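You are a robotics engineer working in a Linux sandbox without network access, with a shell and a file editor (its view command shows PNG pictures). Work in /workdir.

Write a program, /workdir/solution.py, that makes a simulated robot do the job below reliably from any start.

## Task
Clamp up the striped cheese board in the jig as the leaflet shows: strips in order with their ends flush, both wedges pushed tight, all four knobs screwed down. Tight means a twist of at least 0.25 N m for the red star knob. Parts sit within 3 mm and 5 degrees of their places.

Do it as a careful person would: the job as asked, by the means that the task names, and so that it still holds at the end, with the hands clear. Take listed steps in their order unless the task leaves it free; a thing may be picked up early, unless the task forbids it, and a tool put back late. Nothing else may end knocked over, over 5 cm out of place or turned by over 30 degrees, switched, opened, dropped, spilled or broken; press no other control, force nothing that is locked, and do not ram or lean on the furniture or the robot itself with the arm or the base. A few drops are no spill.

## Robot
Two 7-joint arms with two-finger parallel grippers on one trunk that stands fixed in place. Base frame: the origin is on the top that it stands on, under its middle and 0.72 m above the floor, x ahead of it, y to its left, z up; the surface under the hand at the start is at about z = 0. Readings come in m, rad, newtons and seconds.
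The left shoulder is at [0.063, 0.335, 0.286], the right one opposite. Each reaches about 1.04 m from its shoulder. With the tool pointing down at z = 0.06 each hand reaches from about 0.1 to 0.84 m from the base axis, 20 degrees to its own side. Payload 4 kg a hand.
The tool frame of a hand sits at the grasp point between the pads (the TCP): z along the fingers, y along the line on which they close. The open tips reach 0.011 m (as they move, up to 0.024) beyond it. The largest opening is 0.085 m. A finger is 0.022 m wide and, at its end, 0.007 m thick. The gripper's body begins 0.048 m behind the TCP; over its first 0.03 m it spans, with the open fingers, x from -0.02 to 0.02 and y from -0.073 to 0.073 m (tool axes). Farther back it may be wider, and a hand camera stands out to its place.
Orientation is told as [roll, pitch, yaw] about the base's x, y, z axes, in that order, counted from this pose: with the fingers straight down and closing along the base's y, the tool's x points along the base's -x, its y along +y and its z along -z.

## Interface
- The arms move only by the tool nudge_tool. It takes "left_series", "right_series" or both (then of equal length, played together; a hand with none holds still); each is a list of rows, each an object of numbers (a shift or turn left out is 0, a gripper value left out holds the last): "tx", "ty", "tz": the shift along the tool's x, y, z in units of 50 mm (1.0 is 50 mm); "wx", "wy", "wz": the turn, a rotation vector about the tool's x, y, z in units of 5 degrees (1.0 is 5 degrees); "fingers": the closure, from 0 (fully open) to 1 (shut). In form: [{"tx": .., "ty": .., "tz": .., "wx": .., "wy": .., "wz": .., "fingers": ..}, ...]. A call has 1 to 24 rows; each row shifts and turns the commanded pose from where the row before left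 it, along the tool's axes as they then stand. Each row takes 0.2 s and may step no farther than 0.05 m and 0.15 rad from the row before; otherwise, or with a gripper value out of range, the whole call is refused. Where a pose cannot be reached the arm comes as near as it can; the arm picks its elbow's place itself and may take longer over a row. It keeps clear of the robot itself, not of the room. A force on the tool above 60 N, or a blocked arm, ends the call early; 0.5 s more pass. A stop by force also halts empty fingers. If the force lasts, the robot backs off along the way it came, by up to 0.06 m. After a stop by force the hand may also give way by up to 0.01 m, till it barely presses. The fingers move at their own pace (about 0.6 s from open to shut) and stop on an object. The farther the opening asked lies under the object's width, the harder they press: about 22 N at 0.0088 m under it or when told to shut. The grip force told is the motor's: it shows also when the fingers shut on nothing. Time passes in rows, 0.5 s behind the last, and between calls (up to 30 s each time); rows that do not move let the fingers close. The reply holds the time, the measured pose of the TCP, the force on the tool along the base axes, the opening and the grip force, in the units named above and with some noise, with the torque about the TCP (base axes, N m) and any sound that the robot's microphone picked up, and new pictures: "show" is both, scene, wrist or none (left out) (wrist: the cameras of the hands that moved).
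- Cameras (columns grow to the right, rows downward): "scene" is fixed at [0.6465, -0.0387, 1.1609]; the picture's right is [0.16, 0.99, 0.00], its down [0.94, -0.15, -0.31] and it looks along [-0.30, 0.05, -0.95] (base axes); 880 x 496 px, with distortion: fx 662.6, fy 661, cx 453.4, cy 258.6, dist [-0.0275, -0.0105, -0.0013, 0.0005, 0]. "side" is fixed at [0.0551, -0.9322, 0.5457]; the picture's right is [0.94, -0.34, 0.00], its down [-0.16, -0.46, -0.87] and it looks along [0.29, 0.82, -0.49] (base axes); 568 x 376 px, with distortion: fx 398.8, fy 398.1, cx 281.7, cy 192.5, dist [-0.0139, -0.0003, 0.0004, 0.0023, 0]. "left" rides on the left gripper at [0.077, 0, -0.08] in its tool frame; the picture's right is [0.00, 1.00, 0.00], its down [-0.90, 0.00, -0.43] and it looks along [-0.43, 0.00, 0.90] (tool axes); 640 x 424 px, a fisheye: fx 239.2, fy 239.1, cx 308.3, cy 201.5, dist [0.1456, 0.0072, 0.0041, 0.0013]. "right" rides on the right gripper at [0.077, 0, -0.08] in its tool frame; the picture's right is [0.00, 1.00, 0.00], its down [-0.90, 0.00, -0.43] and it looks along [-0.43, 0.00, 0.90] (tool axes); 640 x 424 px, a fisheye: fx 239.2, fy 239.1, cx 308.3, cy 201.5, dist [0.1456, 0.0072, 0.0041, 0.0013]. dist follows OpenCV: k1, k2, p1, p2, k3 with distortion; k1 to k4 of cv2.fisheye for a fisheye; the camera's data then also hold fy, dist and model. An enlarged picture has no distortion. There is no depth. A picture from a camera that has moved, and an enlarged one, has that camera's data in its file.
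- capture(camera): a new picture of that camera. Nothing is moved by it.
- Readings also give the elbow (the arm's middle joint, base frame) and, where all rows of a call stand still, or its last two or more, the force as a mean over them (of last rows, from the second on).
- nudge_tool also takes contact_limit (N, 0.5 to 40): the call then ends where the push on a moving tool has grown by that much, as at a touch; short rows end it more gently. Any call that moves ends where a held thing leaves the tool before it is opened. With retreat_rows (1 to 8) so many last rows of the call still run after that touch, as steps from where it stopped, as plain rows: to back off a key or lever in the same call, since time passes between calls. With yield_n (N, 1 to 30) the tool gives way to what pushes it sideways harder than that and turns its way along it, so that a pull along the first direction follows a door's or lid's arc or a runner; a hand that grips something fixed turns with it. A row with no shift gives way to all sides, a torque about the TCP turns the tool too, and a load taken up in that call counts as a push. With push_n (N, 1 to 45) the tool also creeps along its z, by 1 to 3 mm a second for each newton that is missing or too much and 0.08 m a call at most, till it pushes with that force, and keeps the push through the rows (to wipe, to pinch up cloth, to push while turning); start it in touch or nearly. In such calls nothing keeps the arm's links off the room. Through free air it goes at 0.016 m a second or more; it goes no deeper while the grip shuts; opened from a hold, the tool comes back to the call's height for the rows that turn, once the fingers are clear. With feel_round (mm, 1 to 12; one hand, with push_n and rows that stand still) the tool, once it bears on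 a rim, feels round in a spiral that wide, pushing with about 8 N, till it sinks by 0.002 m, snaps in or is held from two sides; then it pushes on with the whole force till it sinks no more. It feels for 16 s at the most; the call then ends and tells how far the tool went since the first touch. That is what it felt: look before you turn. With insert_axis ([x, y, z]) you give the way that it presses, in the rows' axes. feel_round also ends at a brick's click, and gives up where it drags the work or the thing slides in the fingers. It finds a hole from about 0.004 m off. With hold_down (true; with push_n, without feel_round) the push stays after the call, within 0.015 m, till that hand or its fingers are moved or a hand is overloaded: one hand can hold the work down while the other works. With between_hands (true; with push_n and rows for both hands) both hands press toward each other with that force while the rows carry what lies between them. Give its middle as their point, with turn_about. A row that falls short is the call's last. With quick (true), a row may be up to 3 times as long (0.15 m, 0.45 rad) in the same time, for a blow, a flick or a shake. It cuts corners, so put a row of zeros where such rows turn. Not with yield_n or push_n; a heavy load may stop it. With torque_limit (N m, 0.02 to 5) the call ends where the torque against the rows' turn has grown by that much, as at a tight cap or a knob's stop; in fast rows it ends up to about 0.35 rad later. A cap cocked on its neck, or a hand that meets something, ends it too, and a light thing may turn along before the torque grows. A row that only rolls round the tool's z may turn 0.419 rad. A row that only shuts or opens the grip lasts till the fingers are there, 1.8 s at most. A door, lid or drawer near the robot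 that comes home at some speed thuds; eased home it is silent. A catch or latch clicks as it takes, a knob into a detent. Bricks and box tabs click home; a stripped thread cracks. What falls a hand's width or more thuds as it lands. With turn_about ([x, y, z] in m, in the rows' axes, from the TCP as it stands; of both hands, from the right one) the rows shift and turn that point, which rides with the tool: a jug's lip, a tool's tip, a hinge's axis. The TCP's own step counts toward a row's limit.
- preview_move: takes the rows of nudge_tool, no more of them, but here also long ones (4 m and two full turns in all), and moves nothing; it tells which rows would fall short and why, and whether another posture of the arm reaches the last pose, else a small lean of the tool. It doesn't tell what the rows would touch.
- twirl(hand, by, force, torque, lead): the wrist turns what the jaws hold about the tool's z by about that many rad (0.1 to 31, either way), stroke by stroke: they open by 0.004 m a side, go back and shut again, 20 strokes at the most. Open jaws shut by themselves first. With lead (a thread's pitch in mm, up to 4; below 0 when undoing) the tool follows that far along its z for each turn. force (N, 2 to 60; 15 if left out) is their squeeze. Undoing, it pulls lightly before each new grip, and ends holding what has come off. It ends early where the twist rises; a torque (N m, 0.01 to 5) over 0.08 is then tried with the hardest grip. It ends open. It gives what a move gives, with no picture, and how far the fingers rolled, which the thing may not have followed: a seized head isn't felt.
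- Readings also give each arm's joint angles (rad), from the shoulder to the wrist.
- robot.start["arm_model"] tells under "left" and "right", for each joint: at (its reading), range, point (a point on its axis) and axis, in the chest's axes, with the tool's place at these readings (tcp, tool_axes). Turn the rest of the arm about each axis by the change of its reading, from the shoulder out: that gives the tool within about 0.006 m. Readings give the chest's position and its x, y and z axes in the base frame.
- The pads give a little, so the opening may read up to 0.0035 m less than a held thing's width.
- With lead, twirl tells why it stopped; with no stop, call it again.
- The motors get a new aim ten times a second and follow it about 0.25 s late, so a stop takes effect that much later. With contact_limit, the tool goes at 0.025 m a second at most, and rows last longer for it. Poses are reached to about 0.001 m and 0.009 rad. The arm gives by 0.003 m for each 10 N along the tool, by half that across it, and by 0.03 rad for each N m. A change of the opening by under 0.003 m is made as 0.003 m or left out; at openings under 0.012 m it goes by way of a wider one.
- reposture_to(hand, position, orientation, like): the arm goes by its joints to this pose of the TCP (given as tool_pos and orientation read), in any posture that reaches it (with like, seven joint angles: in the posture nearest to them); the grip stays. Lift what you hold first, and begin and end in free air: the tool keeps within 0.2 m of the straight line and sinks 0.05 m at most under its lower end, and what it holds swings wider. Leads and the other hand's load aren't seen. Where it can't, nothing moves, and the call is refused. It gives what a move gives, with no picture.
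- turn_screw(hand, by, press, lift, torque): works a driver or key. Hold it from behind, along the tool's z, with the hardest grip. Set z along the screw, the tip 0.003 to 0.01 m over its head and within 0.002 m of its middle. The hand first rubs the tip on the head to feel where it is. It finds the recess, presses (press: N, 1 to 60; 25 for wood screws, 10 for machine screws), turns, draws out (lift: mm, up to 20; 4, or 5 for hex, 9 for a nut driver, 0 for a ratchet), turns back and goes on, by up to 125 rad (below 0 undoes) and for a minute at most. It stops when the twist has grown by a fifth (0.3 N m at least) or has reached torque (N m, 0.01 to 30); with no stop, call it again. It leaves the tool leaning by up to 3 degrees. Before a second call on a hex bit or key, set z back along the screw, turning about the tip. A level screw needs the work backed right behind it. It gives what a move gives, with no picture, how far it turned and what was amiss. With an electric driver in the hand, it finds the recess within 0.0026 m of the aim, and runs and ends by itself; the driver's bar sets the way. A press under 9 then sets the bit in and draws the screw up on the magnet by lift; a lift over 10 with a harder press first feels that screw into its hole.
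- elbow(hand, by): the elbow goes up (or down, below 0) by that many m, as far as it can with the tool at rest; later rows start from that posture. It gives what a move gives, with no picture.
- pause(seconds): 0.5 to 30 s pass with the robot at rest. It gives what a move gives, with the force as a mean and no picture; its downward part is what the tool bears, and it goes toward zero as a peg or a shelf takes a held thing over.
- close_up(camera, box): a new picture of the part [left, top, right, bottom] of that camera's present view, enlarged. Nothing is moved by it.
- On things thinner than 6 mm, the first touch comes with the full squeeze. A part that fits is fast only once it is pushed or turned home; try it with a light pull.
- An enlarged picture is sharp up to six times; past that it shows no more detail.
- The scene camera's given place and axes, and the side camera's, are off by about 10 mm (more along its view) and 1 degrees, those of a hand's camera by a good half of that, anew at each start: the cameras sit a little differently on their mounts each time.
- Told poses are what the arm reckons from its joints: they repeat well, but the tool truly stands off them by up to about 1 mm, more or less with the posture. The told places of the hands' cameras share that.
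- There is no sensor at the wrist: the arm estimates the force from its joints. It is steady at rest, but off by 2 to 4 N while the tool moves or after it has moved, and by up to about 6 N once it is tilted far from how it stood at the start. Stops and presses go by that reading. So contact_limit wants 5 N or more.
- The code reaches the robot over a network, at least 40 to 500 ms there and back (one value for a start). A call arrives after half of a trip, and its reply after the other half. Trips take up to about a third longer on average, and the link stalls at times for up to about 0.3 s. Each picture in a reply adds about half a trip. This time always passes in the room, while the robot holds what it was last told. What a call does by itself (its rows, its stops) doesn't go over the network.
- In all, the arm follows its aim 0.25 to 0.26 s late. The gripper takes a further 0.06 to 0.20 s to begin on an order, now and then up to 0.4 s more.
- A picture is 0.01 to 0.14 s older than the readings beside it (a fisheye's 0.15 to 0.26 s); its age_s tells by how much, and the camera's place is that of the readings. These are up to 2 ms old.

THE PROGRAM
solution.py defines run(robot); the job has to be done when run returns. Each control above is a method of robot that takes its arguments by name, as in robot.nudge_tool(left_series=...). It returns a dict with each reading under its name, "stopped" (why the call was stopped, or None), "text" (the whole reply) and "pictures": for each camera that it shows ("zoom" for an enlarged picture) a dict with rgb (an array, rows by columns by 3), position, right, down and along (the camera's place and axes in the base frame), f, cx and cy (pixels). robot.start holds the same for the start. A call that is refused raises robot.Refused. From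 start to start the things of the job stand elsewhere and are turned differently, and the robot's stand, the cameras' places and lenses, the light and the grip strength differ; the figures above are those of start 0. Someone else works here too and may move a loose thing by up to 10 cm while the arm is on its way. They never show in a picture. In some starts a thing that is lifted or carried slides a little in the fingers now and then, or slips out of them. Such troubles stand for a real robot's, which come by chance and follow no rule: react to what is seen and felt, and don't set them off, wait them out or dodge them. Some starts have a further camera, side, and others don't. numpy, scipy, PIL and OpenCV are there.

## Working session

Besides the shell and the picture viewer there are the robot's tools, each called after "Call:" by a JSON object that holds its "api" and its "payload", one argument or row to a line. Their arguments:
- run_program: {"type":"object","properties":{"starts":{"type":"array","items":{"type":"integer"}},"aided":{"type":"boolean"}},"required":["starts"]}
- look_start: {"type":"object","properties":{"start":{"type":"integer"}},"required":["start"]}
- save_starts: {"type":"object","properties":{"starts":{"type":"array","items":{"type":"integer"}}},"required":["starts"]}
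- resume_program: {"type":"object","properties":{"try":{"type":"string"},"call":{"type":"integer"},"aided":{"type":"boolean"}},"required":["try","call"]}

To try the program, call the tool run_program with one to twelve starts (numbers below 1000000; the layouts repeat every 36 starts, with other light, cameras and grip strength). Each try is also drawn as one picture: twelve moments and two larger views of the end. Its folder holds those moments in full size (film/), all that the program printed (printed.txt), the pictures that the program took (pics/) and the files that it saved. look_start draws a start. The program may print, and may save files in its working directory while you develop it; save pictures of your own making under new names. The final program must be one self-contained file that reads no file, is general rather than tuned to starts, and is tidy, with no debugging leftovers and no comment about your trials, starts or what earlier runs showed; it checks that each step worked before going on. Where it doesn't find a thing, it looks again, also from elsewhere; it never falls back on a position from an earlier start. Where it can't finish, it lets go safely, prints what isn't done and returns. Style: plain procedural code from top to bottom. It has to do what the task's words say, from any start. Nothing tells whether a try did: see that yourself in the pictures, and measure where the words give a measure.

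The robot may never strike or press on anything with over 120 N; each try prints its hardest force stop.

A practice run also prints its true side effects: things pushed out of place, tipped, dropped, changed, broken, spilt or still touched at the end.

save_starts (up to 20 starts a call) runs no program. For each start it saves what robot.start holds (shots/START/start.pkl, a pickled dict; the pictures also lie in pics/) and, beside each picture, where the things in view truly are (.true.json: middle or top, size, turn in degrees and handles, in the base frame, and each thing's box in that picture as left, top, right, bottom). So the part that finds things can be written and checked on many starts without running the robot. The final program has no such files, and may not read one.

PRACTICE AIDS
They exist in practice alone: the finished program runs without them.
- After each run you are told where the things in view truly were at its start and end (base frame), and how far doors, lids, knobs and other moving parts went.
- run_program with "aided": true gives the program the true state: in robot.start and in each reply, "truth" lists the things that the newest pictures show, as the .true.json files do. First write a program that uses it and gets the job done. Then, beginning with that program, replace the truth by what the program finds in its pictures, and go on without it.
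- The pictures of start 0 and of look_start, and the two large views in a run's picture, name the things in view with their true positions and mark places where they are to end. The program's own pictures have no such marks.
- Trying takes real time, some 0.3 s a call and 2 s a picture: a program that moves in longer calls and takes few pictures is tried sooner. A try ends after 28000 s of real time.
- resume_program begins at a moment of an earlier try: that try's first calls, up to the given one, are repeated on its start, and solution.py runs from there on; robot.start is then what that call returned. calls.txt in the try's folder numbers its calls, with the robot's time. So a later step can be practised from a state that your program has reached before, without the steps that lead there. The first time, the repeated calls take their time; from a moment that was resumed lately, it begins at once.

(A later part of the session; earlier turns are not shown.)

```bash
cd /workdir; ls; wc -l src/*.py; cat /tmp/bash_jobs.1000/355174a583cb/stdout | tail -60; cat /tmp/bash_jobs.1000/355174a583cb/rc; nproc
```

```text
C.pkl
J.pkl
ba.py
base.py
build.py
e.py
e0.npy
e1.npy
e1.py
e2.py
e3.py
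ed.py
exp.py
exp_body.py
fake.py
kl.sh
knobs.pkl
ld.py
lib.py
mont.py
mot.py
old
p1.py
p2.py
pics
plot_layout.py
runs
seen.pkl
sh.py
shots
show.py
slid.pkl
solution.py
src
src_0927a
src_0927b
src_0927c
src_0927d
src_0927e
src_0927f
start0
t.py
t10.py
t11.py
t12.py
t13.py
t14.py
t15.py
t16.py
t17.py
t18.py
t19.py
t2.py
t20.py
t21.py
t22.py
t23.py
t24.py
t25.py
t26.py
t27.py
t28.py
t29.py
t3.py
t4.py
t5.py
t6.py
t7.py
t8.py
t9.py
tr.py
v
   242 src/a_motion.py
    78 src/b_camera.py
    92 src/c_fit.py
    64 src/d_jig.py
   314 src/f_find.py
   156 src/g_space.py
   115 src/h_survey.py
   497 src/i_grasp.py
   350 src/j_lay.py
    87 src/m_run.py
   119 src/z_dev.py
  2114 total
038_start48 [-0.6 -0.7 -0.7 -0.8 -1.  -1.  -0.7 -0.1 -0.2 -0.2 -0.1 -1.2]
038_start49 [ 0.1  0.1 -0.2 -0.1 -0.1 -0.4 -0.3 -0.3 -0.3 -1.  -0.   0.7]
038_start50 [-0.2 -0.3 -0.2 -0.2 -0.1 -0.3 -0.4  nan -0.6 -0.4 -0.2  0.1]
038_start51 [ 0.1 -0.1 -0.2 -0.1 -0.4 -0.5 -0.4 -0.5 -0.4 -0.3 -0.6 -0.8]
038_start52 [ 0.2 -0.4 -0.2 -0.3 -0.2 -0.4 -0.4 -0.3 -0.3 -0.3 -0.4 -0.5]
038_start53 [-0.1 -0.  -0.8 -0.3 -0.5 -0.7 -0.7 -0.6 -0.4 -0.1  0.1  1.6]
038_start54 [-0.1 -0.2 -0.2 -0.3 -0.4 -0.4 -0.8 -0.8 -0.8 -0.6 -0.2  1. ]
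038_start55 [ 0.1 -0.3 -0.3 -0.2 -0.3 -0.5 -0.5 -0.5 -0.5 -0.1 -0.   0.1]
038_start56 [-7.8  0.1 -0.2 -0.3 -1.4 -0.5  0.7 -0.1  0.8 -0.   0.9 -1.4]
038_start57 [ 0.2  0.  -0.5 -0.5 -0.3 -0.4 -0.4 -0.2 -0.4 -0.2 -0.1 -1. ]
038_start58 [-0.2 -0.3 -0.2 -0.3 -0.3 -0.6 -0.8 -0.9 -0.8 -0.6 -0.5 -0.3]
038_start59 [-0.1 -0.1 -0.3 -0.2 -0.3 -0.7 -0.6 -0.4 -0.6 -0.3 -0.1 -0.5]
039_start60 [-0.2 -0.1 -0.5 -0.1 -0.2 -0.7 -0.4  nan -0.4 -0.6 -0.1 -0.5]
039_start62 [-0.1 -0.1 -0.5 -0.5 -0.5 -0.7 -0.2 -0.3 -0.3 -0.5 -0.1 -1.5]
039_start63 [-0.3 -0.1 -0.6 -0.7 -0.8 -0.9 -0.9 -0.8 -1.1 -0.5 -0.5 -1.3]
039_start64 [ 0.1 -0.3 -0.4 -0.3 -0.5 -0.5 -0.4 -0.3 -0.5 -0.4 -0.2 -0. ]
039_start66 [ 0.1 -0.1 -0.3 -0.2 -0.4 -0.5 -0.8 -0.8 -0.6 -0.3 -0.2  0.9]
039_start65 [-0.4 -0.9 -1.5 -1.2 -1.7 -1.6 -1.6  0.  -2.  -2.1 -2.2  0.1]
039_start67 [-0.  -0.1 -0.3 -0.1 -0.3 -0.4 -0.3  nan -0.6 -0.8 -0.8  1. ]
039_start68 [-0.8 -0.2 -0.5 -0.3 -0.6 -1.1 -0.9  nan -1.  -0.8 -0.3 -0.3]
039_start69 [-0.2 -0.3 -0.3 -0.2 -0.3 -0.6 -0.4 -0.3 -0.6 -0.2 -0.   0.5]
039_start70 [-0.4 -0.3 -1.1 -1.  -1.4 -1.2 -0.8 -0.7 -0.5 -0.5 -0.2 -0.3]
039_start71 [-0.  -0.5 -0.5 -0.9 -0.8 -0.9 -0.8 -0.8 -0.8 -0.2  0.  -0.2]
2cat: /tmp/bash_jobs.1000/355174a583cb/rc: No such file or directory
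```

```bash
cd /workdir; cat build.py; cat src/z_dev.py; cat src/m_run.py
```

```text
"""build.py [LAST] [RESUME state file]: the practice build; build.py final: the clean one."""
import sys,glob,re
src=''.join(open(f).read() for f in sorted(glob.glob('/workdir/src/[a-w]_*.py')))
if sys.argv[1:2]==['final']:
    out=[];dedent=None
    for l in src.split('\n'):
        if dedent is not None:
            if l.startswith(' '*(dedent+4)): out.append(l[4:]);continue
            dedent=None
        if l.endswith('# DEV'):
            if 'resumed(robot)' in l: dedent=len(l)-len(l.lstrip())
            continue
        out.append(l)
    src=re.sub(r'\n{4,}','\n\n\n','\n'.join(out)).replace('LAST','20')
else:
    src+=open('/workdir/src/z_dev.py').read()+'\nLAST=%s\nRESUME=%r\n'%((sys.argv[1:2] or [20])[0],['/workdir/'+f for f in sys.argv[2:]])
import os
if os.environ.get('DROPS'): src+='DROPS=True\n'
open('/workdir/solution.py','w').write(src);compile(src,'s','exec');print(len(src.splitlines()),'lines')


import pickle, time, traceback, os, glob
np.set_printoptions(precision=3, suppress=True, linewidth=220)
DEV = SimpleNamespace(calls=0, pics=[], t0=time.time(), last=-1, file=None)


def log(*words):
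    if DEV.file is None:
        DEV.file = open("log.txt", "w")
    words = [np.round(w, 1) if isinstance(w, np.ndarray) and w.dtype.kind == 'f' and np.abs(w).max() > 7 else w for w in words]
    print("%d %.0fs" % (DEV.calls, W.read["time_s"]), *words, file=DEV.file, flush=True)


def note(name, arguments):
    DEV.calls += 1
    why = W.read["stopped"]
    extra = [line for line in W.read["text"].splitlines() if line.startswith(("sound", "heard", "microphone"))]
    if (why and "as was asked" not in why and "twist" not in why) or extra:
        log("STOP", name, why, extra)


def keep(hand, picture, box):
    DEV.calls += 1
    import inspect
    tag = inspect.stack()[2].function
    held = W.held[hand]
    DEV.pics.append(dict(tag="%d %s" % (DEV.calls, tag), hand=hand, pose=measured(hand), width=opening_of(hand), q=W.read[hand + "_joint angles"],
                         grip=held and (held.kind, held.grip.copy(), held.tilt), laid=len(W.laid),
                         pic={**picture, "rgb": cv2.imencode(".jpg", picture["rgb"], [1, 97, cv2.IMWRITE_JPEG_SAMPLING_FACTOR, cv2.IMWRITE_JPEG_SAMPLING_FACTOR_444])[1]}))


def checkpoint():
    if DEV.calls != DEV.last:
        DEV.last = DEV.calls
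        log("== CHECKPOINT", len(W.laid), "real %.0f" % (time.time() - DEV.t0), np.round([W.read[h + "_joint angles"][2] for h in OTHER], 2))
        pickle.dump({k: v for k, v in vars(W).items() if k not in ("robot", "read")}, open("state_%d.pkl" % DEV.calls, "wb"))
        pickle.dump(DEV.pics, open("d.pkl", "wb"))


def resumed(robot):
    if robot.start["time_s"] < 1:
        return False
    def off(f):
        aim = pickle.load(open(f, "rb"))["aim"]
        stamp = [l for l in open(os.path.dirname(f) + "/log.txt") if l.startswith(f.split("_")[-1][:-4] + " ") and "CHECKPOINT" in l][0]
        return abs(float(stamp.split()[1][:-1]) - robot.start["time_s"]) + 1000 * sum(np.abs(aim[h][:3] - robot.start[h + "_tool_pos"]).sum() for h in OTHER)
    file = min(RESUME, key=off)
    print("resumed", file[13:], "%.1f" % off(file))
    vars(W).update(pickle.load(open(file, "rb")))
    W.robot, W.read = robot, robot.start
    vars(W).setdefault("misses", 0)
    for part in W.parts + W.laid:
        if not hasattr(part, "tilt"): part.tilt = PI / 2 * part.on_side
        vars(part).setdefault("tight", False)
    DEV.calls = int(file.split("_")[-1][:-4])
    return True


plain_run = run


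def run(robot):
    try:
        plain_run(robot)
    except Exception:
        log(traceback.format_exc())
        print(traceback.format_exc()[-600:])
    pickle.dump(DEV.pics, open("d.pkl", "wb"))
    print("time %.0f real %.0f" % (W.read["time_s"], time.time() - DEV.t0), W.surveys, "surveys")


DROPS = False
DEV.dice, DEV.drops, DEV.dropped = None, 0, {}
plain_travel, plain_run_down, plain_tighten, plain_stock = travel, run_down, tighten_knob, take_stock


def travel(hand, goal, opening=None):
    import inspect
    part = W.held[hand]
    if DROPS and part and inspect.stack()[1].function == "bring":
        if DEV.dice is None:
            DEV.dice = np.random.default_rng(int(abs(W.jig["left"][0] * 1e9)))
            DEV.first = DEV.dice.choice([0, 6, 11, 11])
        n = len(W.laid)
        chance = (0.0 if n < DEV.first else 0.3 if n < 11 else 0.75) * 0.5 ** DEV.dropped.get(n, 0)
        poses = route(hand, goal, opening)
        if poses and DEV.dice.random() < chance:
            DEV.dropped[n] = DEV.dropped.get(n, 0) + 1
            other = OTHER[hand]
            if np.abs(W.aim[other] - rest_pose(other)).max() > 0.01:
                rest(other)
            line = np.concatenate([between(a, b, 0.02, 0.1) for a, b in zip([W.aim[hand]] + poses, poses)])
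            close = np.flatnonzero(np.linalg.norm(line[:, :2] - W.jig["left"][:2], axis=1) < 0.19)
            k = DEV.dice.choice(close) if len(close) and DEV.dice.random() < 0.8 else DEV.dice.integers(len(line))
            move(hand, *line[:k + 1])
            move(hand, *line[k + 1:k + 5:2], opening=min(0.085, opening_of(hand) + 0.02))
            move(hand, opening=0.0)
            log("FORCED", part.kind, within(measured(hand), W.jig["left"])[:4])
            return False
    return plain_travel(hand, goal, opening)


def run_down(hand, part):
    if not DROPS:
        return plain_run_down(hand, part)
    move(hand, raised(W.aim[hand], HOVER))
    rest(hand)
    part.tight = True


def tighten_knob(part):
    if not DROPS:
        plain_tighten(part)


def take_stock(views):
    plain_stock(views)
    log("odd", [(p.kind, within(p.pose, W.jig["left"]), round(p.tilt, 1), round(float(p.score), 2)) for p in W.parts if p.tilt or p.pose[2] > 0.02 or p.score < 0.42], "LACK", lacking(W.parts + W.laid))


# ---------------------------------------------------------------- the job


def begin(robot):
    W.robot, W.read = robot, robot.start
    W.aim, W.mount = {hand: np.zeros(6) for hand in OTHER}, {hand: np.zeros(6) for hand in OTHER}
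    W.white, W.held = {hand: np.ones(3) for hand in OTHER}, {hand: None for hand in OTHER}
    W.jig, W.parts, W.laid, W.failed = {}, [], [], []
    W.surveys, W.misses, W.stale = 0, 0, False
    W.furniture, W.foreign = np.zeros((2, 0, 3))
    W.aim = {hand: measured(hand) for hand in OTHER}


def raise_arms():
    for hand in ("right", "left"):
        move(hand, np.r_[min(W.aim[hand][0], 0.42), W.aim[hand][1], max(W.aim[hand][2], 0.34), W.aim[hand][3:]], opening=0.085)
        straighten(hand)


def free_stud():
    """The place for the next knob, in crosswise order."""
    places = [np.r_[end * STUD_X, side * STUD_Y, PACK + 0.024 + 0.011, 0, 0, 0] for end, side in ((1, 1), (-1, -1), (1, -1), (-1, 1))]
    return next(place for place in places if all(np.linalg.norm(part.pose[:3] - placed(W.jig["left"], place[:3])) > 0.01 for part in W.laid))


def next_step():
    """Put in the next part that the leaflet shows."""
    while W.stale:
        survey()
    count = len(W.laid)
    if count < 12:
        lay_strip(count)
    elif count < 14:
        insert_wedge(1 if count == 13 and within(W.laid[12].pose, W.jig["left"])[0] < 0 else -1)
        if len(W.laid) == 14:
            tighten_wedges()
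    elif count < 16:
        fit_caul(1 if count == 14 else -1)
    elif count < 20:
        fit_knob(free_stud())
        if len(W.laid) == 20:
            for knob in W.laid[16:]:
                tighten_knob(knob)
    else:
        tighten_knob(next(knob for knob in W.laid[16:] if not knob.tight))


def not_done():
    """The steps of the leaflet that are still open."""
    steps = [f"{kind} strip {i + 1}" for i, kind in enumerate(ORDER[:-1])] + ["pressure bar"]
    steps += [f"{kind} {i + 1}" for kind in ("wedge", "caul", "knob") for i in range(KINDS[kind][4])]
    return steps[len(W.laid):] + [f"tightening knob {i + 1}" for i, knob in enumerate(W.laid[16:]) if not knob.tight]


def let_go(hand):
    """Put down what the hand still holds: on the mat where there is room, else on whatever lies under it."""
    try:
        set_aside(hand)
    except RuntimeError:
        touch_down(hand, W.aim[hand] * [1, 1, 0, 1, 1, 1])
        release(hand, 0.01)
        move(hand, raised(W.aim[hand], HOVER))


def run(robot):
    begin(robot)
    try:
        if not resumed(robot):  # DEV
            raise_arms()
            first_survey()
        fewest, tries = len(not_done()), 0
        while not_done():
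            checkpoint()  # DEV
            if len(W.laid) >= LAST < 20: break  # DEV
            next_step()
            fewest, tries = min(fewest, len(not_done())), 0 if len(not_done()) < fewest else tries + 1
            if tries > 12:
                raise RuntimeError("the next step does not succeed")
        checkpoint()  # DEV
    except (RuntimeError, robot.Refused) as reason:
        print("Stopped:", reason)
    for hand in OTHER:
        let_go(hand)
        rest(hand)
    print("Not done: " + ", ".join(not_done()) if not_done() else "The board is clamped up.")
```

```bash
cd /workdir; cat src/a_motion.py src/b_camera.py src/c_fit.py src/d_jig.py
```

```text
"""Clamp up the striped cheese board in its jig, as the leaflet shows.

The hand cameras are calibrated on the jig, the loose parts are found by colour and outline, and every
part is looked at before it is taken, in the hand, and where it has been put.
"""
from itertools import product
from types import SimpleNamespace

import cv2
import numpy as np
from scipy.optimize import least_squares
from scipy.spatial.transform import Rotation

PI = np.pi
DOWN = np.diag([-1.0, 1.0, -1.0])
SHOULDER = {"left": np.array([0.063, 0.335, 0.286]), "right": np.array([0.063, -0.335, 0.286])}
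OTHER = {"left": "right", "right": "left"}
SIDE = {"left": 1.0, "right": -1.0}
UPPER_ARM, FOREARM, WRIST, HOVER = 0.4208, 0.3143, 0.3095, 0.08

# How far the arm gives sideways for each newton.
GIVE = 0.00065

# The jig, in its own frame: x along the strips toward the end stop, y toward the fence.
FLOOR, TOP, PACK, FENCE, STOP = 0.018, 0.036, 0.037, 0.1122, 0.0803
PEG_X, PEG_Y = 0.024, -0.1035
STUD_X, STUD_Y, STUD_TOP = 0.066, 0.136, 0.076
TAPER = np.arctan(0.0045 / 0.05)

# From the jig's middle to that of a tight wedge: a millimetre deeper than the leaflet draws it, so that the two all but meet.
WEDGE_IN = 0.026

# A stroke on a knob ends at this twist, which is well over what counts as tight.
TORQUE = 0.6

# A knob's turn from one lobe to the next, its thread's pitch, and how far it runs down the stud.
LOBE, PITCH, THREAD = 2 * PI / 5, 0.00125, 0.0075

# The low rails that are screwed down beside it: x, y and length.
RAILS = [(x, y, length) for x in (-0.065, 0.035) for y, length in ((0.3135, 0.277), (-0.325, 0.304))]

# The jig's floor, fence, front rail and end stop, and those rails: x, y, their sizes, and the top.
BLOCKS = [(0, -0.005, 0.196, 0.234, FLOOR), (0, 0.1312, 0.196, 0.038, TOP), (0, -0.136, 0.196, 0.028, TOP),
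          (0.089, 0.028, 0.018, 0.168, 0.0295)] + [(x, y, 0.016, length, 0.006) for x, y, length in RAILS]

# From the fence outward.
ORDER = ["walnut", "maple", "padauk", "maple", "walnut", "cherry", "walnut", "maple", "padauk", "maple", "walnut", "bar"]

# For each kind of part: colour, length, width, height and how many there are.
KINDS = {
    "caul": ("pale", 0.296, 0.022, 0.024, 2), "maple": ("pale", 0.160, 0.016, 0.019, 4),
    "walnut": ("walnut", 0.160, 0.014, 0.019, 4), "padauk": ("red", 0.160, 0.012, 0.019, 2),
    "cherry": ("cherry", 0.160, 0.030, 0.019, 1), "bar": ("blue", 0.160, 0.018, 0.018, 1),
    "wedge": ("yellow", 0.050, 0.021, 0.032, 2), "knob": ("red", 0.038, 0.0365, 0.022, 4),
}

# How far a knob is tipped over in each way it can lie (on its hub, on hub and rim, on its edge, on its face),
# and how high its middle then is.
KNOB_LIES = {0.0: 0.011, 0.9: 0.0133, PI / 2: 0.0168, PI: 0.011}

# The tilt that marks a wedge which stands on its thick end.
ON_END = -PI / 2

# For each colour: brightness, red over green, green over blue (logarithms, after white balance).
COLOURS = {
    "mat": [(3.0, -0.2, 0.12), (3.6, -0.27, 0.17), (4.5, -0.23, 0.19), (5.3, -0.15, 0.15)],
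    "grey": [(5.35, 0.0, 0.0), (5.55, -0.06, -0.1)],
    "pale": [(4.2, 0.09, 0.16), (5.1, 0.09, 0.2), (5.4, 0.05, 0.14), (5.51, 0.04, 0.11), (5.57, 0.0, 0.01)],
    "pine": [(4.4, 0.3, 0.54), (4.75, 0.25, 0.44), (5.0, 0.19, 0.38), (5.2, 0.15, 0.34), (5.5, 0.09, 0.27)],
    "walnut": [(3.9, 0.36, 0.33), (4.7, 0.33, 0.31), (5.25, 0.22, 0.25), (5.5, 0.22, 0.3)],
    "red": [(4.1, 1.1, 0.33), (4.7, 0.85, 0.3), (5.0, 0.68, 0.3), (5.3, 0.4, 0.25)],
    "pink": [(5.1, 0.7, 0.16), (5.3, 0.4, 0.1), (5.47, 0.2, 0.04)],
    "blush": [(4.6, 0.28, 0.06), (5.3, 0.18, 0.04), (5.5, 0.12, 0.03)],
    "cherry": [(4.5, 0.5, 0.71), (5.1, 0.34, 0.62), (5.3, 0.22, 0.55)],
    "yellow": [(4.0, 0.2, 1.0), (4.65, 0.21, 1.1), (5.1, 0.12, 0.88), (5.3, 0.04, 0.65)],
    "blue": [(4.4, -0.47, -0.42), (5.1, -0.42, -0.27)],
}

# The other colours that a kind takes on in glare or under a tinted light, and how much they count.
TINTS = {"walnut": {"pine": 0.4}, "maple": {"pine": 0.6, "blush": 0.4}, "caul": {"pine": 0.3, "blush": 0.7},
         "padauk": {"pink": 1, "blush": 0.7}, "knob": {"pink": 1, "blush": 1}}
HUE = {name: i for i, name in enumerate(COLOURS)}

# Parts of a hand camera's view: ahead of the fingers, round them, and from the picture's top down to them.
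AHEAD, CLOSE, WIDE = (143, 0, 473, 210), (158, 30, 458, 330), (138, 0, 478, 340)

# What the program knows at the moment.
W = SimpleNamespace()


def log(*words): pass  # DEV


# ---------------------------------------------------------------- poses: [x, y, z, yaw, pitch, roll]


def turn(vector):
    return Rotation.from_rotvec(vector).as_matrix()


def wrap(angle, period=2 * PI):
    return (angle + period / 2) % period - period / 2


def frame(pose):
    """Axes of a thing."""
    (cy, cp, cr), (sy, sp, sr) = np.cos(pose[3:]), np.sin(pose[3:])
    return np.array([[cy * cp, cy * sp * sr - sy * cr, cy * sp * cr + sy * sr],
                     [sy * cp, sy * sp * sr + cy * cr, sy * sp * cr - cy * sr], [-sp, cp * sr, cp * cr]])


def axes(pose):
    """Axes of a tool, which points down at zero pitch and roll."""
    return frame(pose) @ DOWN


def pose_from(position, matrix):
    return np.r_[position, np.arctan2(matrix[1, 0], matrix[0, 0]), -np.arcsin(np.clip(matrix[2, 0], -1, 1)),
                 np.arctan2(matrix[2, 1], matrix[2, 2])]


def placed(pose, points):
    return pose[:3] + np.asarray(points) @ frame(pose).T


def chain(pose, inner):
    """A pose that is given in the frame of another, in the base frame."""
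    return pose_from(placed(pose, inner[:3]), frame(pose) @ frame(inner))


def within(pose, outer):
    """A pose in the frame of another."""
    return pose_from((pose[:3] - outer[:3]) @ frame(outer), frame(outer).T @ frame(pose))


def undo(pose):
    return within(np.zeros(6), pose)


def raised(pose, by):
    return pose + [0, 0, by, 0, 0, 0]


def bearing(hand, point):
    return np.arctan2(point[1] - SHOULDER[hand][1], point[0] - SHOULDER[hand][0])


def wrist(pose):
    return pose[:3] + WRIST * frame(pose)[:, 2]


def wound(pose, middle):
    """The same pose, with the one of its equal yaws that lies nearest to middle."""
    return np.r_[pose[:3], middle + wrap(pose[3] - middle), pose[4:]]


def for_arm(hand, pose):
    """The same pose, with its yaw within the travel of the arm's last joint."""
    return wound(pose, bearing(hand, wrist(pose)) - PI)


def strain(hand, pose):
    """How near the arm is to its limits at a pose: 0 at ease, endless out of reach."""
    reach = wrist(pose) - SHOULDER[hand]
    span, heading = np.linalg.norm(reach), np.arctan2(reach[1], reach[0])
    twist = abs(pose[3] + PI - heading)
    if not 0.25 < span < 0.722 or twist > 3.0:
        return np.inf
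    slope = np.arccos((span ** 2 + FOREARM ** 2 - UPPER_ARM ** 2) / (2 * span * FOREARM)) - np.arcsin(reach[2] / span)
    bend = np.arccos(np.clip(frame(pose)[:, 2] @ [-np.cos(heading) * np.cos(slope), -np.sin(heading) * np.cos(slope), np.sin(slope)], -1, 1))
    return 3 * max(0, twist - 2.4) + 40 * max(0, 0.275 - span, span - 0.70) + 10 * max(0, bend - 1.9)


# ---------------------------------------------------------------- moving


def call(name, **arguments):
    W.read = getattr(W.robot, name)(**arguments)
    note(name, arguments)  # DEV
    return W.read


def measured(hand):
    return wound(np.r_[W.read[hand + "_tool_pos"], W.read[hand + "_orientation"][::-1]], W.aim[hand][3])


def opening_of(hand):
    return W.read[hand + "_gripper_width"]


def between(start, end, step, angle):
    change = end - start
    count = int(max(1, np.ceil(np.linalg.norm(change[:3]) / step), np.ceil(np.abs(change[3:]).sum() / angle)))
    return start + change * np.arange(1, count + 1)[:, None] / count


def move(hand, *poses, opening=None, step=0.048, settle=0, **options):
    """Go through the poses; False where the arm was stopped or fell short."""
    rows, start, last = [], W.aim[hand], W.aim[hand]
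    for pose in poses:
        for point in between(last, pose, step, 0.145):
            shift = axes(last).T @ (point[:3] - last[:3]) / 0.05
            twist = Rotation.from_matrix(axes(last).T @ axes(point)).as_rotvec() / np.radians(5)
            rows.append(dict(zip(("tx", "ty", "tz", "wx", "wy", "wz"), np.r_[shift, twist].tolist())))
            last = point
    rows += [{} for _ in range(settle if rows else 1)]
    if opening is not None:
        rows[0]["fingers"] = float(np.clip(1 - opening / 0.085, 0, 1))
    stopped = None
    for first in range(0, len(rows), 24):
        stopped = stopped or call("nudge_tool", **{hand + "_series": rows[first:first + 24]}, **options)["stopped"]
    W.aim[hand], way = last, (last - start)[:3]
    error = np.abs(measured(hand) - last)
    if stopped and "row's line" in stopped and way.any():
        W.aim[hand] = start + (last - start) * ((measured(hand) - start)[:3] @ way) / (way @ way)
        return False
    if stopped or (poses and not options and (error[:3].max() > 0.01 or error[3:].max() > 0.06)):
        log('move ended', hand, stopped, last, measured(hand), W.read[hand + '_joint angles'])  # DEV
        W.aim[hand] = measured(hand)
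        return False
    return True


def reposture(hand, pose, like):
    """Go by the joints to a pose in free air; this also ends any drift between the arm's own aim and the one kept here."""
    try:
        call("reposture_to", hand=hand, position=pose[:3].tolist(), orientation=wrap(pose[:2:-1]).tolist(), like=list(like))
    except W.robot.Refused:
        log('REFUSED', traceback.format_exc()[-200:])  # DEV
        return False
    W.aim[hand] = pose if not W.read["stopped"] else measured(hand)
    return not W.read["stopped"]


def rest_pose(hand):
    heading = 0.7 * SIDE[hand]
    return np.r_[SHOULDER[hand][:2] + 0.36 * np.array([np.cos(heading), np.sin(heading)]), 0.33, heading - PI, 0, 0]


def straighten(hand):
    """Take up the plain elbow-up posture at the place of rest."""
    reposture(hand, rest_pose(hand), [-0.7, 0.2, 0.0, 1.6, 0.0, 1.35, 0.0])


# ---------------------------------------------------------------- pictures


def camera(view, mount=None):
    """Place and axes of the camera that took a view, with its mount's error taken out."""
    if mount is None:
        mount = W.mount[view.hand]
    if view.known[0] is not mount:
        view.known = mount, (view.place + view.axes @ mount[:3], view.axes @ turn(mount[3:]))
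    return view.known[1]


def project(view, points, mount=None):
    place, directions = camera(view, mount)
    local = (points - place) @ directions
    return view.middle + view.focal * local[..., :2] / np.maximum(local[..., 2:], 1e-3)


def sample(image, pixels):
    flat = pixels.reshape(len(pixels), -1, 2).astype(np.float32)
    return cv2.remap(image, flat, None, cv2.INTER_LINEAR).reshape(pixels.shape[:-1] + image.shape[2:])


def grid(low, high, cell, height):
    x, y = np.meshgrid(np.arange(low[0], high[0], cell), np.arange(low[1], high[1], cell), indexing="ij")
    return np.stack([x, y, np.full_like(x, height)], -1)


def make_view(hand, picture, pose, opening):
    """A picture with its camera's data, its tones for finding edges, and a mask that leaves out the fingers."""
    left, _, right = np.linalg.svd(np.c_[picture["right"], picture["down"], picture["along"]])
    view = SimpleNamespace(hand=hand, place=np.array(picture["position"]), axes=left @ right, focal=picture["f"],
                           middle=np.array([picture["cx"], picture["cy"]]), rgb=picture["rgb"], known=(None, None))
    logs = np.log(cv2.GaussianBlur(view.rgb.astype(np.float32), (0, 0), 0.7) + 25)
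    view.tones = logs @ np.float32([[0.4, 1.5, 0.0], [0.4, -1.5, -1.0], [0.2, 0.0, 1.0]])
    view.clear = np.ones(view.rgb.shape[:2], np.float32)
    half = opening / 2
    levels = [(0.026, half - 0.001, half + 0.011), (-0.02, half - 0.001, half + 0.026), (-0.05, 0, 0.07)]
    for side in (-1, 1):
        finger = np.array([[x, side * y, z] for z, *span in levels for y in span for x in (-0.014, 0.014)])
        cv2.fillConvexPoly(view.clear, cv2.convexHull(np.int32(project(view, pose[:3] + finger @ axes(pose).T))), 0)
    return view


def snap(hand, box=CLOSE):
    picture = W.robot.close_up(camera=hand, box=list(box))["pictures"]["zoom"]
    keep(hand, picture, box)  # DEV
    return make_view(hand, picture, measured(hand), opening_of(hand))


def hues_at(view, pixels):
    """How far each pixel's colour agrees with each of the known colours; all zero where it is not in sight."""
    rgb = sample(view.rgb, pixels)
    logs = np.log(np.where(rgb > 250, 255, np.minimum(rgb / W.white[view.hand], 255)) + 8, dtype=np.float32)
    light, red, green = logs.mean(-1), logs[..., 0] - logs[..., 1], logs[..., 1] - logs[..., 2]
    shares = []
    for table in COLOURS.values():
        levels, reds, greens = np.transpose(table)
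        a, b = np.interp(light, levels, reds), np.interp(light, levels, greens)
        shares.append(1 / (1 + ((red - a) ** 2 + (green - b) ** 2) / (0.07 + 0.1 * np.hypot(a, b)) ** 2) ** 3)
    shares = np.stack(shares, -1)
    return np.float32(shares / shares.sum(-1, keepdims=True) * (sample(view.clear, pixels) > 0.99)[..., None])


def hues(view, points):
    return hues_at(view, project(view, points))


def fused_hues(views, points):
    """The colours at these points over several views, the steepest counting most."""
    total = 0
    for view in views:
        sight = camera(view)[0] - points
        steep = sight[..., 2] / np.linalg.norm(sight, axis=-1)
        total = total + hues(view, points) * np.float32(np.clip(steep - 0.6, 0, 1) ** 2)[..., None]
    return total / np.maximum(total.sum(-1, keepdims=True), 1e-4)


# ---------------------------------------------------------------- fitting known shapes to edges


def rectangle(x0, x1, y0, y1):
    return np.array([[x0, y0], [x1, y0], [x1, y1], [x0, y1]])


def edges(corners, top, foot=None, sides=None):
    """Short pieces of a prism's rims: their two ends, and the way they must face to be seen."""
    pieces = []
    for i in range(len(corners)) if sides is None else sides:
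        a, b = corners[i], corners[(i + 1) % len(corners)]
        length = np.linalg.norm(b - a)
        outward = [(b - a)[1] / length, (a - b)[0] / length, 0]
        count = max(1 + int(length > 0.009), round(length / 0.025))
        for k in range(count):
            p, q = a + (b - a) * (k + 0.12) / count, a + (b - a) * (k + 0.88) / count
            pieces.append([[*p, top], [*q, top], [0, 0, 1]])
            if foot is not None:
                pieces.append([[*p, foot], [*q, foot], outward])
    return np.array(pieces)


def halved(pieces):
    middles = pieces[:, :2].mean(1)
    return np.concatenate([np.stack([pieces[:, k], middles, pieces[:, 2]], 1) for k in (0, 1)])


def profiles(view, pieces, pose, reach):
    """For each piece in sight: its middle, its normal in the picture and the contrast along that normal."""
    ends = placed(pose, pieces[:, :2])
    sight = camera(view)[0] - ends.mean(1)
    facing = np.sum(pieces[:, 2] @ frame(pose).T * sight, 1) / np.linalg.norm(sight, axis=1) > 0.12
    pixels = project(view, ends)
    along = pixels[:, 1] - pixels[:, 0]
    normals = along[:, ::-1] * [1, -1] / (np.linalg.norm(along, axis=1, keepdims=True) + 1e-9)
    line = pixels[:, :1] + along[:, None] * np.linspace(0, 1, 9)[:, None]
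    seen = facing & (sample(view.clear, line).min(1) > 0.99)
    comb = line[:, :, None] + normals[:, None, None] * np.arange(-reach - 1, reach + 1.1, 0.5)[:, None]
    tones = sample(view.tones, np.clip(comb, 0, len(view.tones) - 1)).mean(1)
    contrast = np.linalg.norm(tones[:, 4:] - tones[:, :-4], axis=2)
    return pieces[seen, :2].mean(1), normals[seen], contrast[seen]


def match(views, pieces, pose, spread):
    """One round of the fit: the pose within the spread that lays most rims on edges, and those edges."""
    nearest = min(np.linalg.norm(camera(view)[0] - pose[:3]) / view.focal for view in views)
    size = np.abs(pieces[:, :2]).max()
    reach = int(np.clip((2.2 * spread[:3].max() + size * spread[3:].max()) / nearest, 4, 60))
    found, slopes = [], []
    for view in views:
        points, normals, contrast = profiles(view, pieces, pose, reach)
        pixels = project(view, placed(pose, points))
        slopes.append(np.stack([np.sum((project(view, placed(pose + 0.01 * step, points)) - pixels) * normals, 1)
                                for step in np.diag(spread)], 1) * 100)
        found.append((view, points, normals, pixels, contrast))
    slopes, contrast = np.concatenate(slopes), np.concatenate([item[4] for item in found])
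    if len(slopes) < 8:
        return pose, 0.0, []
    crest = contrast / (contrast + 0.12) * (contrast / (cv2.dilate(contrast, np.ones((1, 7))) + 1e-6)) ** 2
    rows, dice = np.arange(len(slopes)), np.random.default_rng(0)
    best, width = np.zeros((1, 6)), 1.0
    for blur in (0.2, 0.12, 0.06, 0.03, 0.0, 0.0):
        soft = cv2.GaussianBlur(cv2.dilate(crest, np.ones((1, 1 + 2 * int(blur * reach)))), (0, 1), 1 + blur * reach)
        tries = np.r_[best, best[dice.integers(len(best), size=1500)] + dice.normal(0, width, (1500, 6))]
        spots = np.clip(np.rint(2 * (tries @ slopes.T + reach)), 0, 4 * reach).astype(int)
        merit = soft[rows, spots].mean(1) - 0.004 * np.sum(tries ** 2, 1)
        best, width = tries[np.argsort(-merit)[:25]], width * 0.5
    change = best[0]
    offsets = np.arange(-reach, reach + 0.1, 0.5)
    for tolerance in (1.5, 1.0, 1.0):
        peak = np.argmax(crest * np.exp(-0.5 * ((offsets - (slopes @ change)[:, None]) / 2.5) ** 2), 1)
        peak = np.clip(peak, 1, 4 * reach - 1)
        before, at, after = (contrast[rows, peak + k] for k in (-1, 0, 1))
        shift = offsets[peak] + np.clip(0.25 * (after - before) / np.maximum(2 * at - before - after, 1e-6), -0.5, 0.5)
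        weight = crest[rows, peak] / (1 + ((shift - slopes @ change) / tolerance) ** 2)
        change = np.linalg.solve(slopes.T * weight @ slopes + 0.3 * np.eye(6), slopes.T @ (weight * shift))
    links, first = [], 0
    for view, points, normals, pixels, _ in found:
        part = slice(first, first + len(points))
        links.append((view, points, normals, pixels + normals * shift[part, None], weight[part]))
        first += len(points)
    return pose + change * spread, float(weight.mean()), links


def fit(views, pieces, pose, spread):
    """Pose of a thing from a guess, how well its rims lie on edges (0 to 1), and those edges."""
    spread = np.array(spread, float)
    pose = match(views, pieces, np.array(pose, float), spread)[0]
    return match(views, pieces, pose, spread * 0.35)


# ---------------------------------------------------------------- finding the jig


def jig_edges():
    fence, rail = rectangle(-0.0983, 0.0983, FENCE, 0.1505), rectangle(-0.0983, 0.0983, -0.1505, -0.1222)
    stop, floor = rectangle(STOP, 0.0983, -0.056, FENCE), rectangle(-0.0983, 0.0983, -0.1222, FENCE)
    return np.concatenate([edges(fence, TOP, FLOOR, [0]), edges(fence, TOP, None, [1, 2, 3]),
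                           edges(rail, TOP, FLOOR, [2]), edges(rail, TOP, None, [0, 1, 3]),
                           edges(stop, 0.0293, FLOOR, [0, 3]), edges(stop, 0.0293, None, [1]),
                           edges(floor, FLOOR, None, [3])])


def spot_jig(view):
    """The jig's rough place in one view, from its grey floor and pale rim on the green mat."""
    plane = grid([0.05, view.place[1] - 0.6], [0.7, view.place[1] + 0.6], 0.004, 0.028)
    chroma = np.ascontiguousarray(sample(view.tones, np.clip(project(view, plane), 0, len(view.tones) - 1))[..., 1:])
    tries = []
    for yaw in np.radians(np.arange(-20, 21, 4)):
        x, y, _ = np.moveaxis(grid([-0.124, -0.164], [0.126, 0.166], 0.004, 0) @ turn([0, 0, yaw]), -1, 0)
        body = (np.abs(x) < 0.098) & (np.abs(y) < 0.15)
        rim = body & ((y > FENCE) | (y < -0.122) | ((x > STOP) & (y > -0.056)))
        pattern = np.where(rim[..., None], [0.13, -0.18], np.where(body[..., None], [0, 0], [-0.28, -0.15]))
        likeness = cv2.matchTemplate(chroma, np.float32(pattern), cv2.TM_CCOEFF_NORMED)
        for _ in range(3):
            i, j = np.unravel_index(likeness.argmax(), likeness.shape)
            tries.append((likeness[i, j], np.r_[plane[i, j, :2] + [0.124, 0.164], 0, yaw, 0, 0]))
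            likeness[max(i - 8, 0):i + 9, max(j - 8, 0):j + 9] = -1
    tries.sort(key=lambda item: -item[0])
    fits = [fit([view], jig_edges(), pose, [0.007, 0.007, 0.008, 0.03, 0.005, 0.005])[:2] for _, pose in tries[:12]]
    pose, quality = max(fits, key=lambda item: item[1])
    log('spot', pose, quality, sorted(np.round([f[1] for f in fits], 2).tolist()), tries[0][0])  # DEV
    return np.r_[pose[:2], 0, pose[3], 0, 0] if quality > 0.52 else None


def calibrate(hand, views, jig):
    """Find together where the jig stands for this hand, how its camera sits on the mount, and its white."""
    def misses(values, links):
        pose, mount = np.r_[values[6:8], 0, values[8], 0, 0], values[:6].copy()
        return np.concatenate([np.sqrt(weight) * np.sum((project(view, placed(pose, points), mount) - pixels) * normals, 1)
                               for view, points, normals, pixels, weight in links] + [mount * 60])

    rails = [edges(rectangle(x - 0.008, x + 0.008, y - length / 2, y + length / 2), 0.006, None, [1, 3]) for x, y, length in RAILS]
    pieces = np.concatenate([jig_edges()] + [rail[::2] for rail in rails])
    values = np.r_[W.mount[hand], jig[[0, 1, 3]]]
    rounds = [(jig_edges(), [0.011, 0.011, 0.009, 0.02, 0.008, 0.008]), (pieces, [0.002, 0.002, 0.002, 0.005, 0.005, 0.005])]
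    for model, spread in rounds[hand in W.jig:]:
        fits = [fit([view], model, jig, spread) for view in views]
        links = [link for _, quality, found in fits if quality > 0.33 for link in found]
        if len(links) < 3:
            return False
        for tolerance in (3.0, 0.7):
            values = least_squares(misses, values, args=(links,), loss="cauchy", f_scale=tolerance, x_scale=0.001).x
        W.mount[hand], jig = values[:6], np.r_[values[6:8], 0, values[8], 0, 0]
    floor = placed(jig, grid([-0.06, -0.07], [0.05, 0.08], 0.005, FLOOR))
    greys = np.concatenate([sample(view.rgb, pixels)[sample(view.clear, pixels) > 0.99]
                            for view in views for pixels in [project(view, floor)]])
    greys = np.median(greys / (greys.mean(1, keepdims=True) + 1e-6), 0)
    if np.median(np.abs(misses(values, links))) > 1.0:
        return False
    W.jig[hand], W.white[hand] = jig, greys
    log('cal', hand, jig[[0, 1, 3]] * 1000, values[:6] * 1000, np.round([f[1] for f in fits], 2), np.median(np.abs(misses(values, links))), greys)  # DEV
    return True
```

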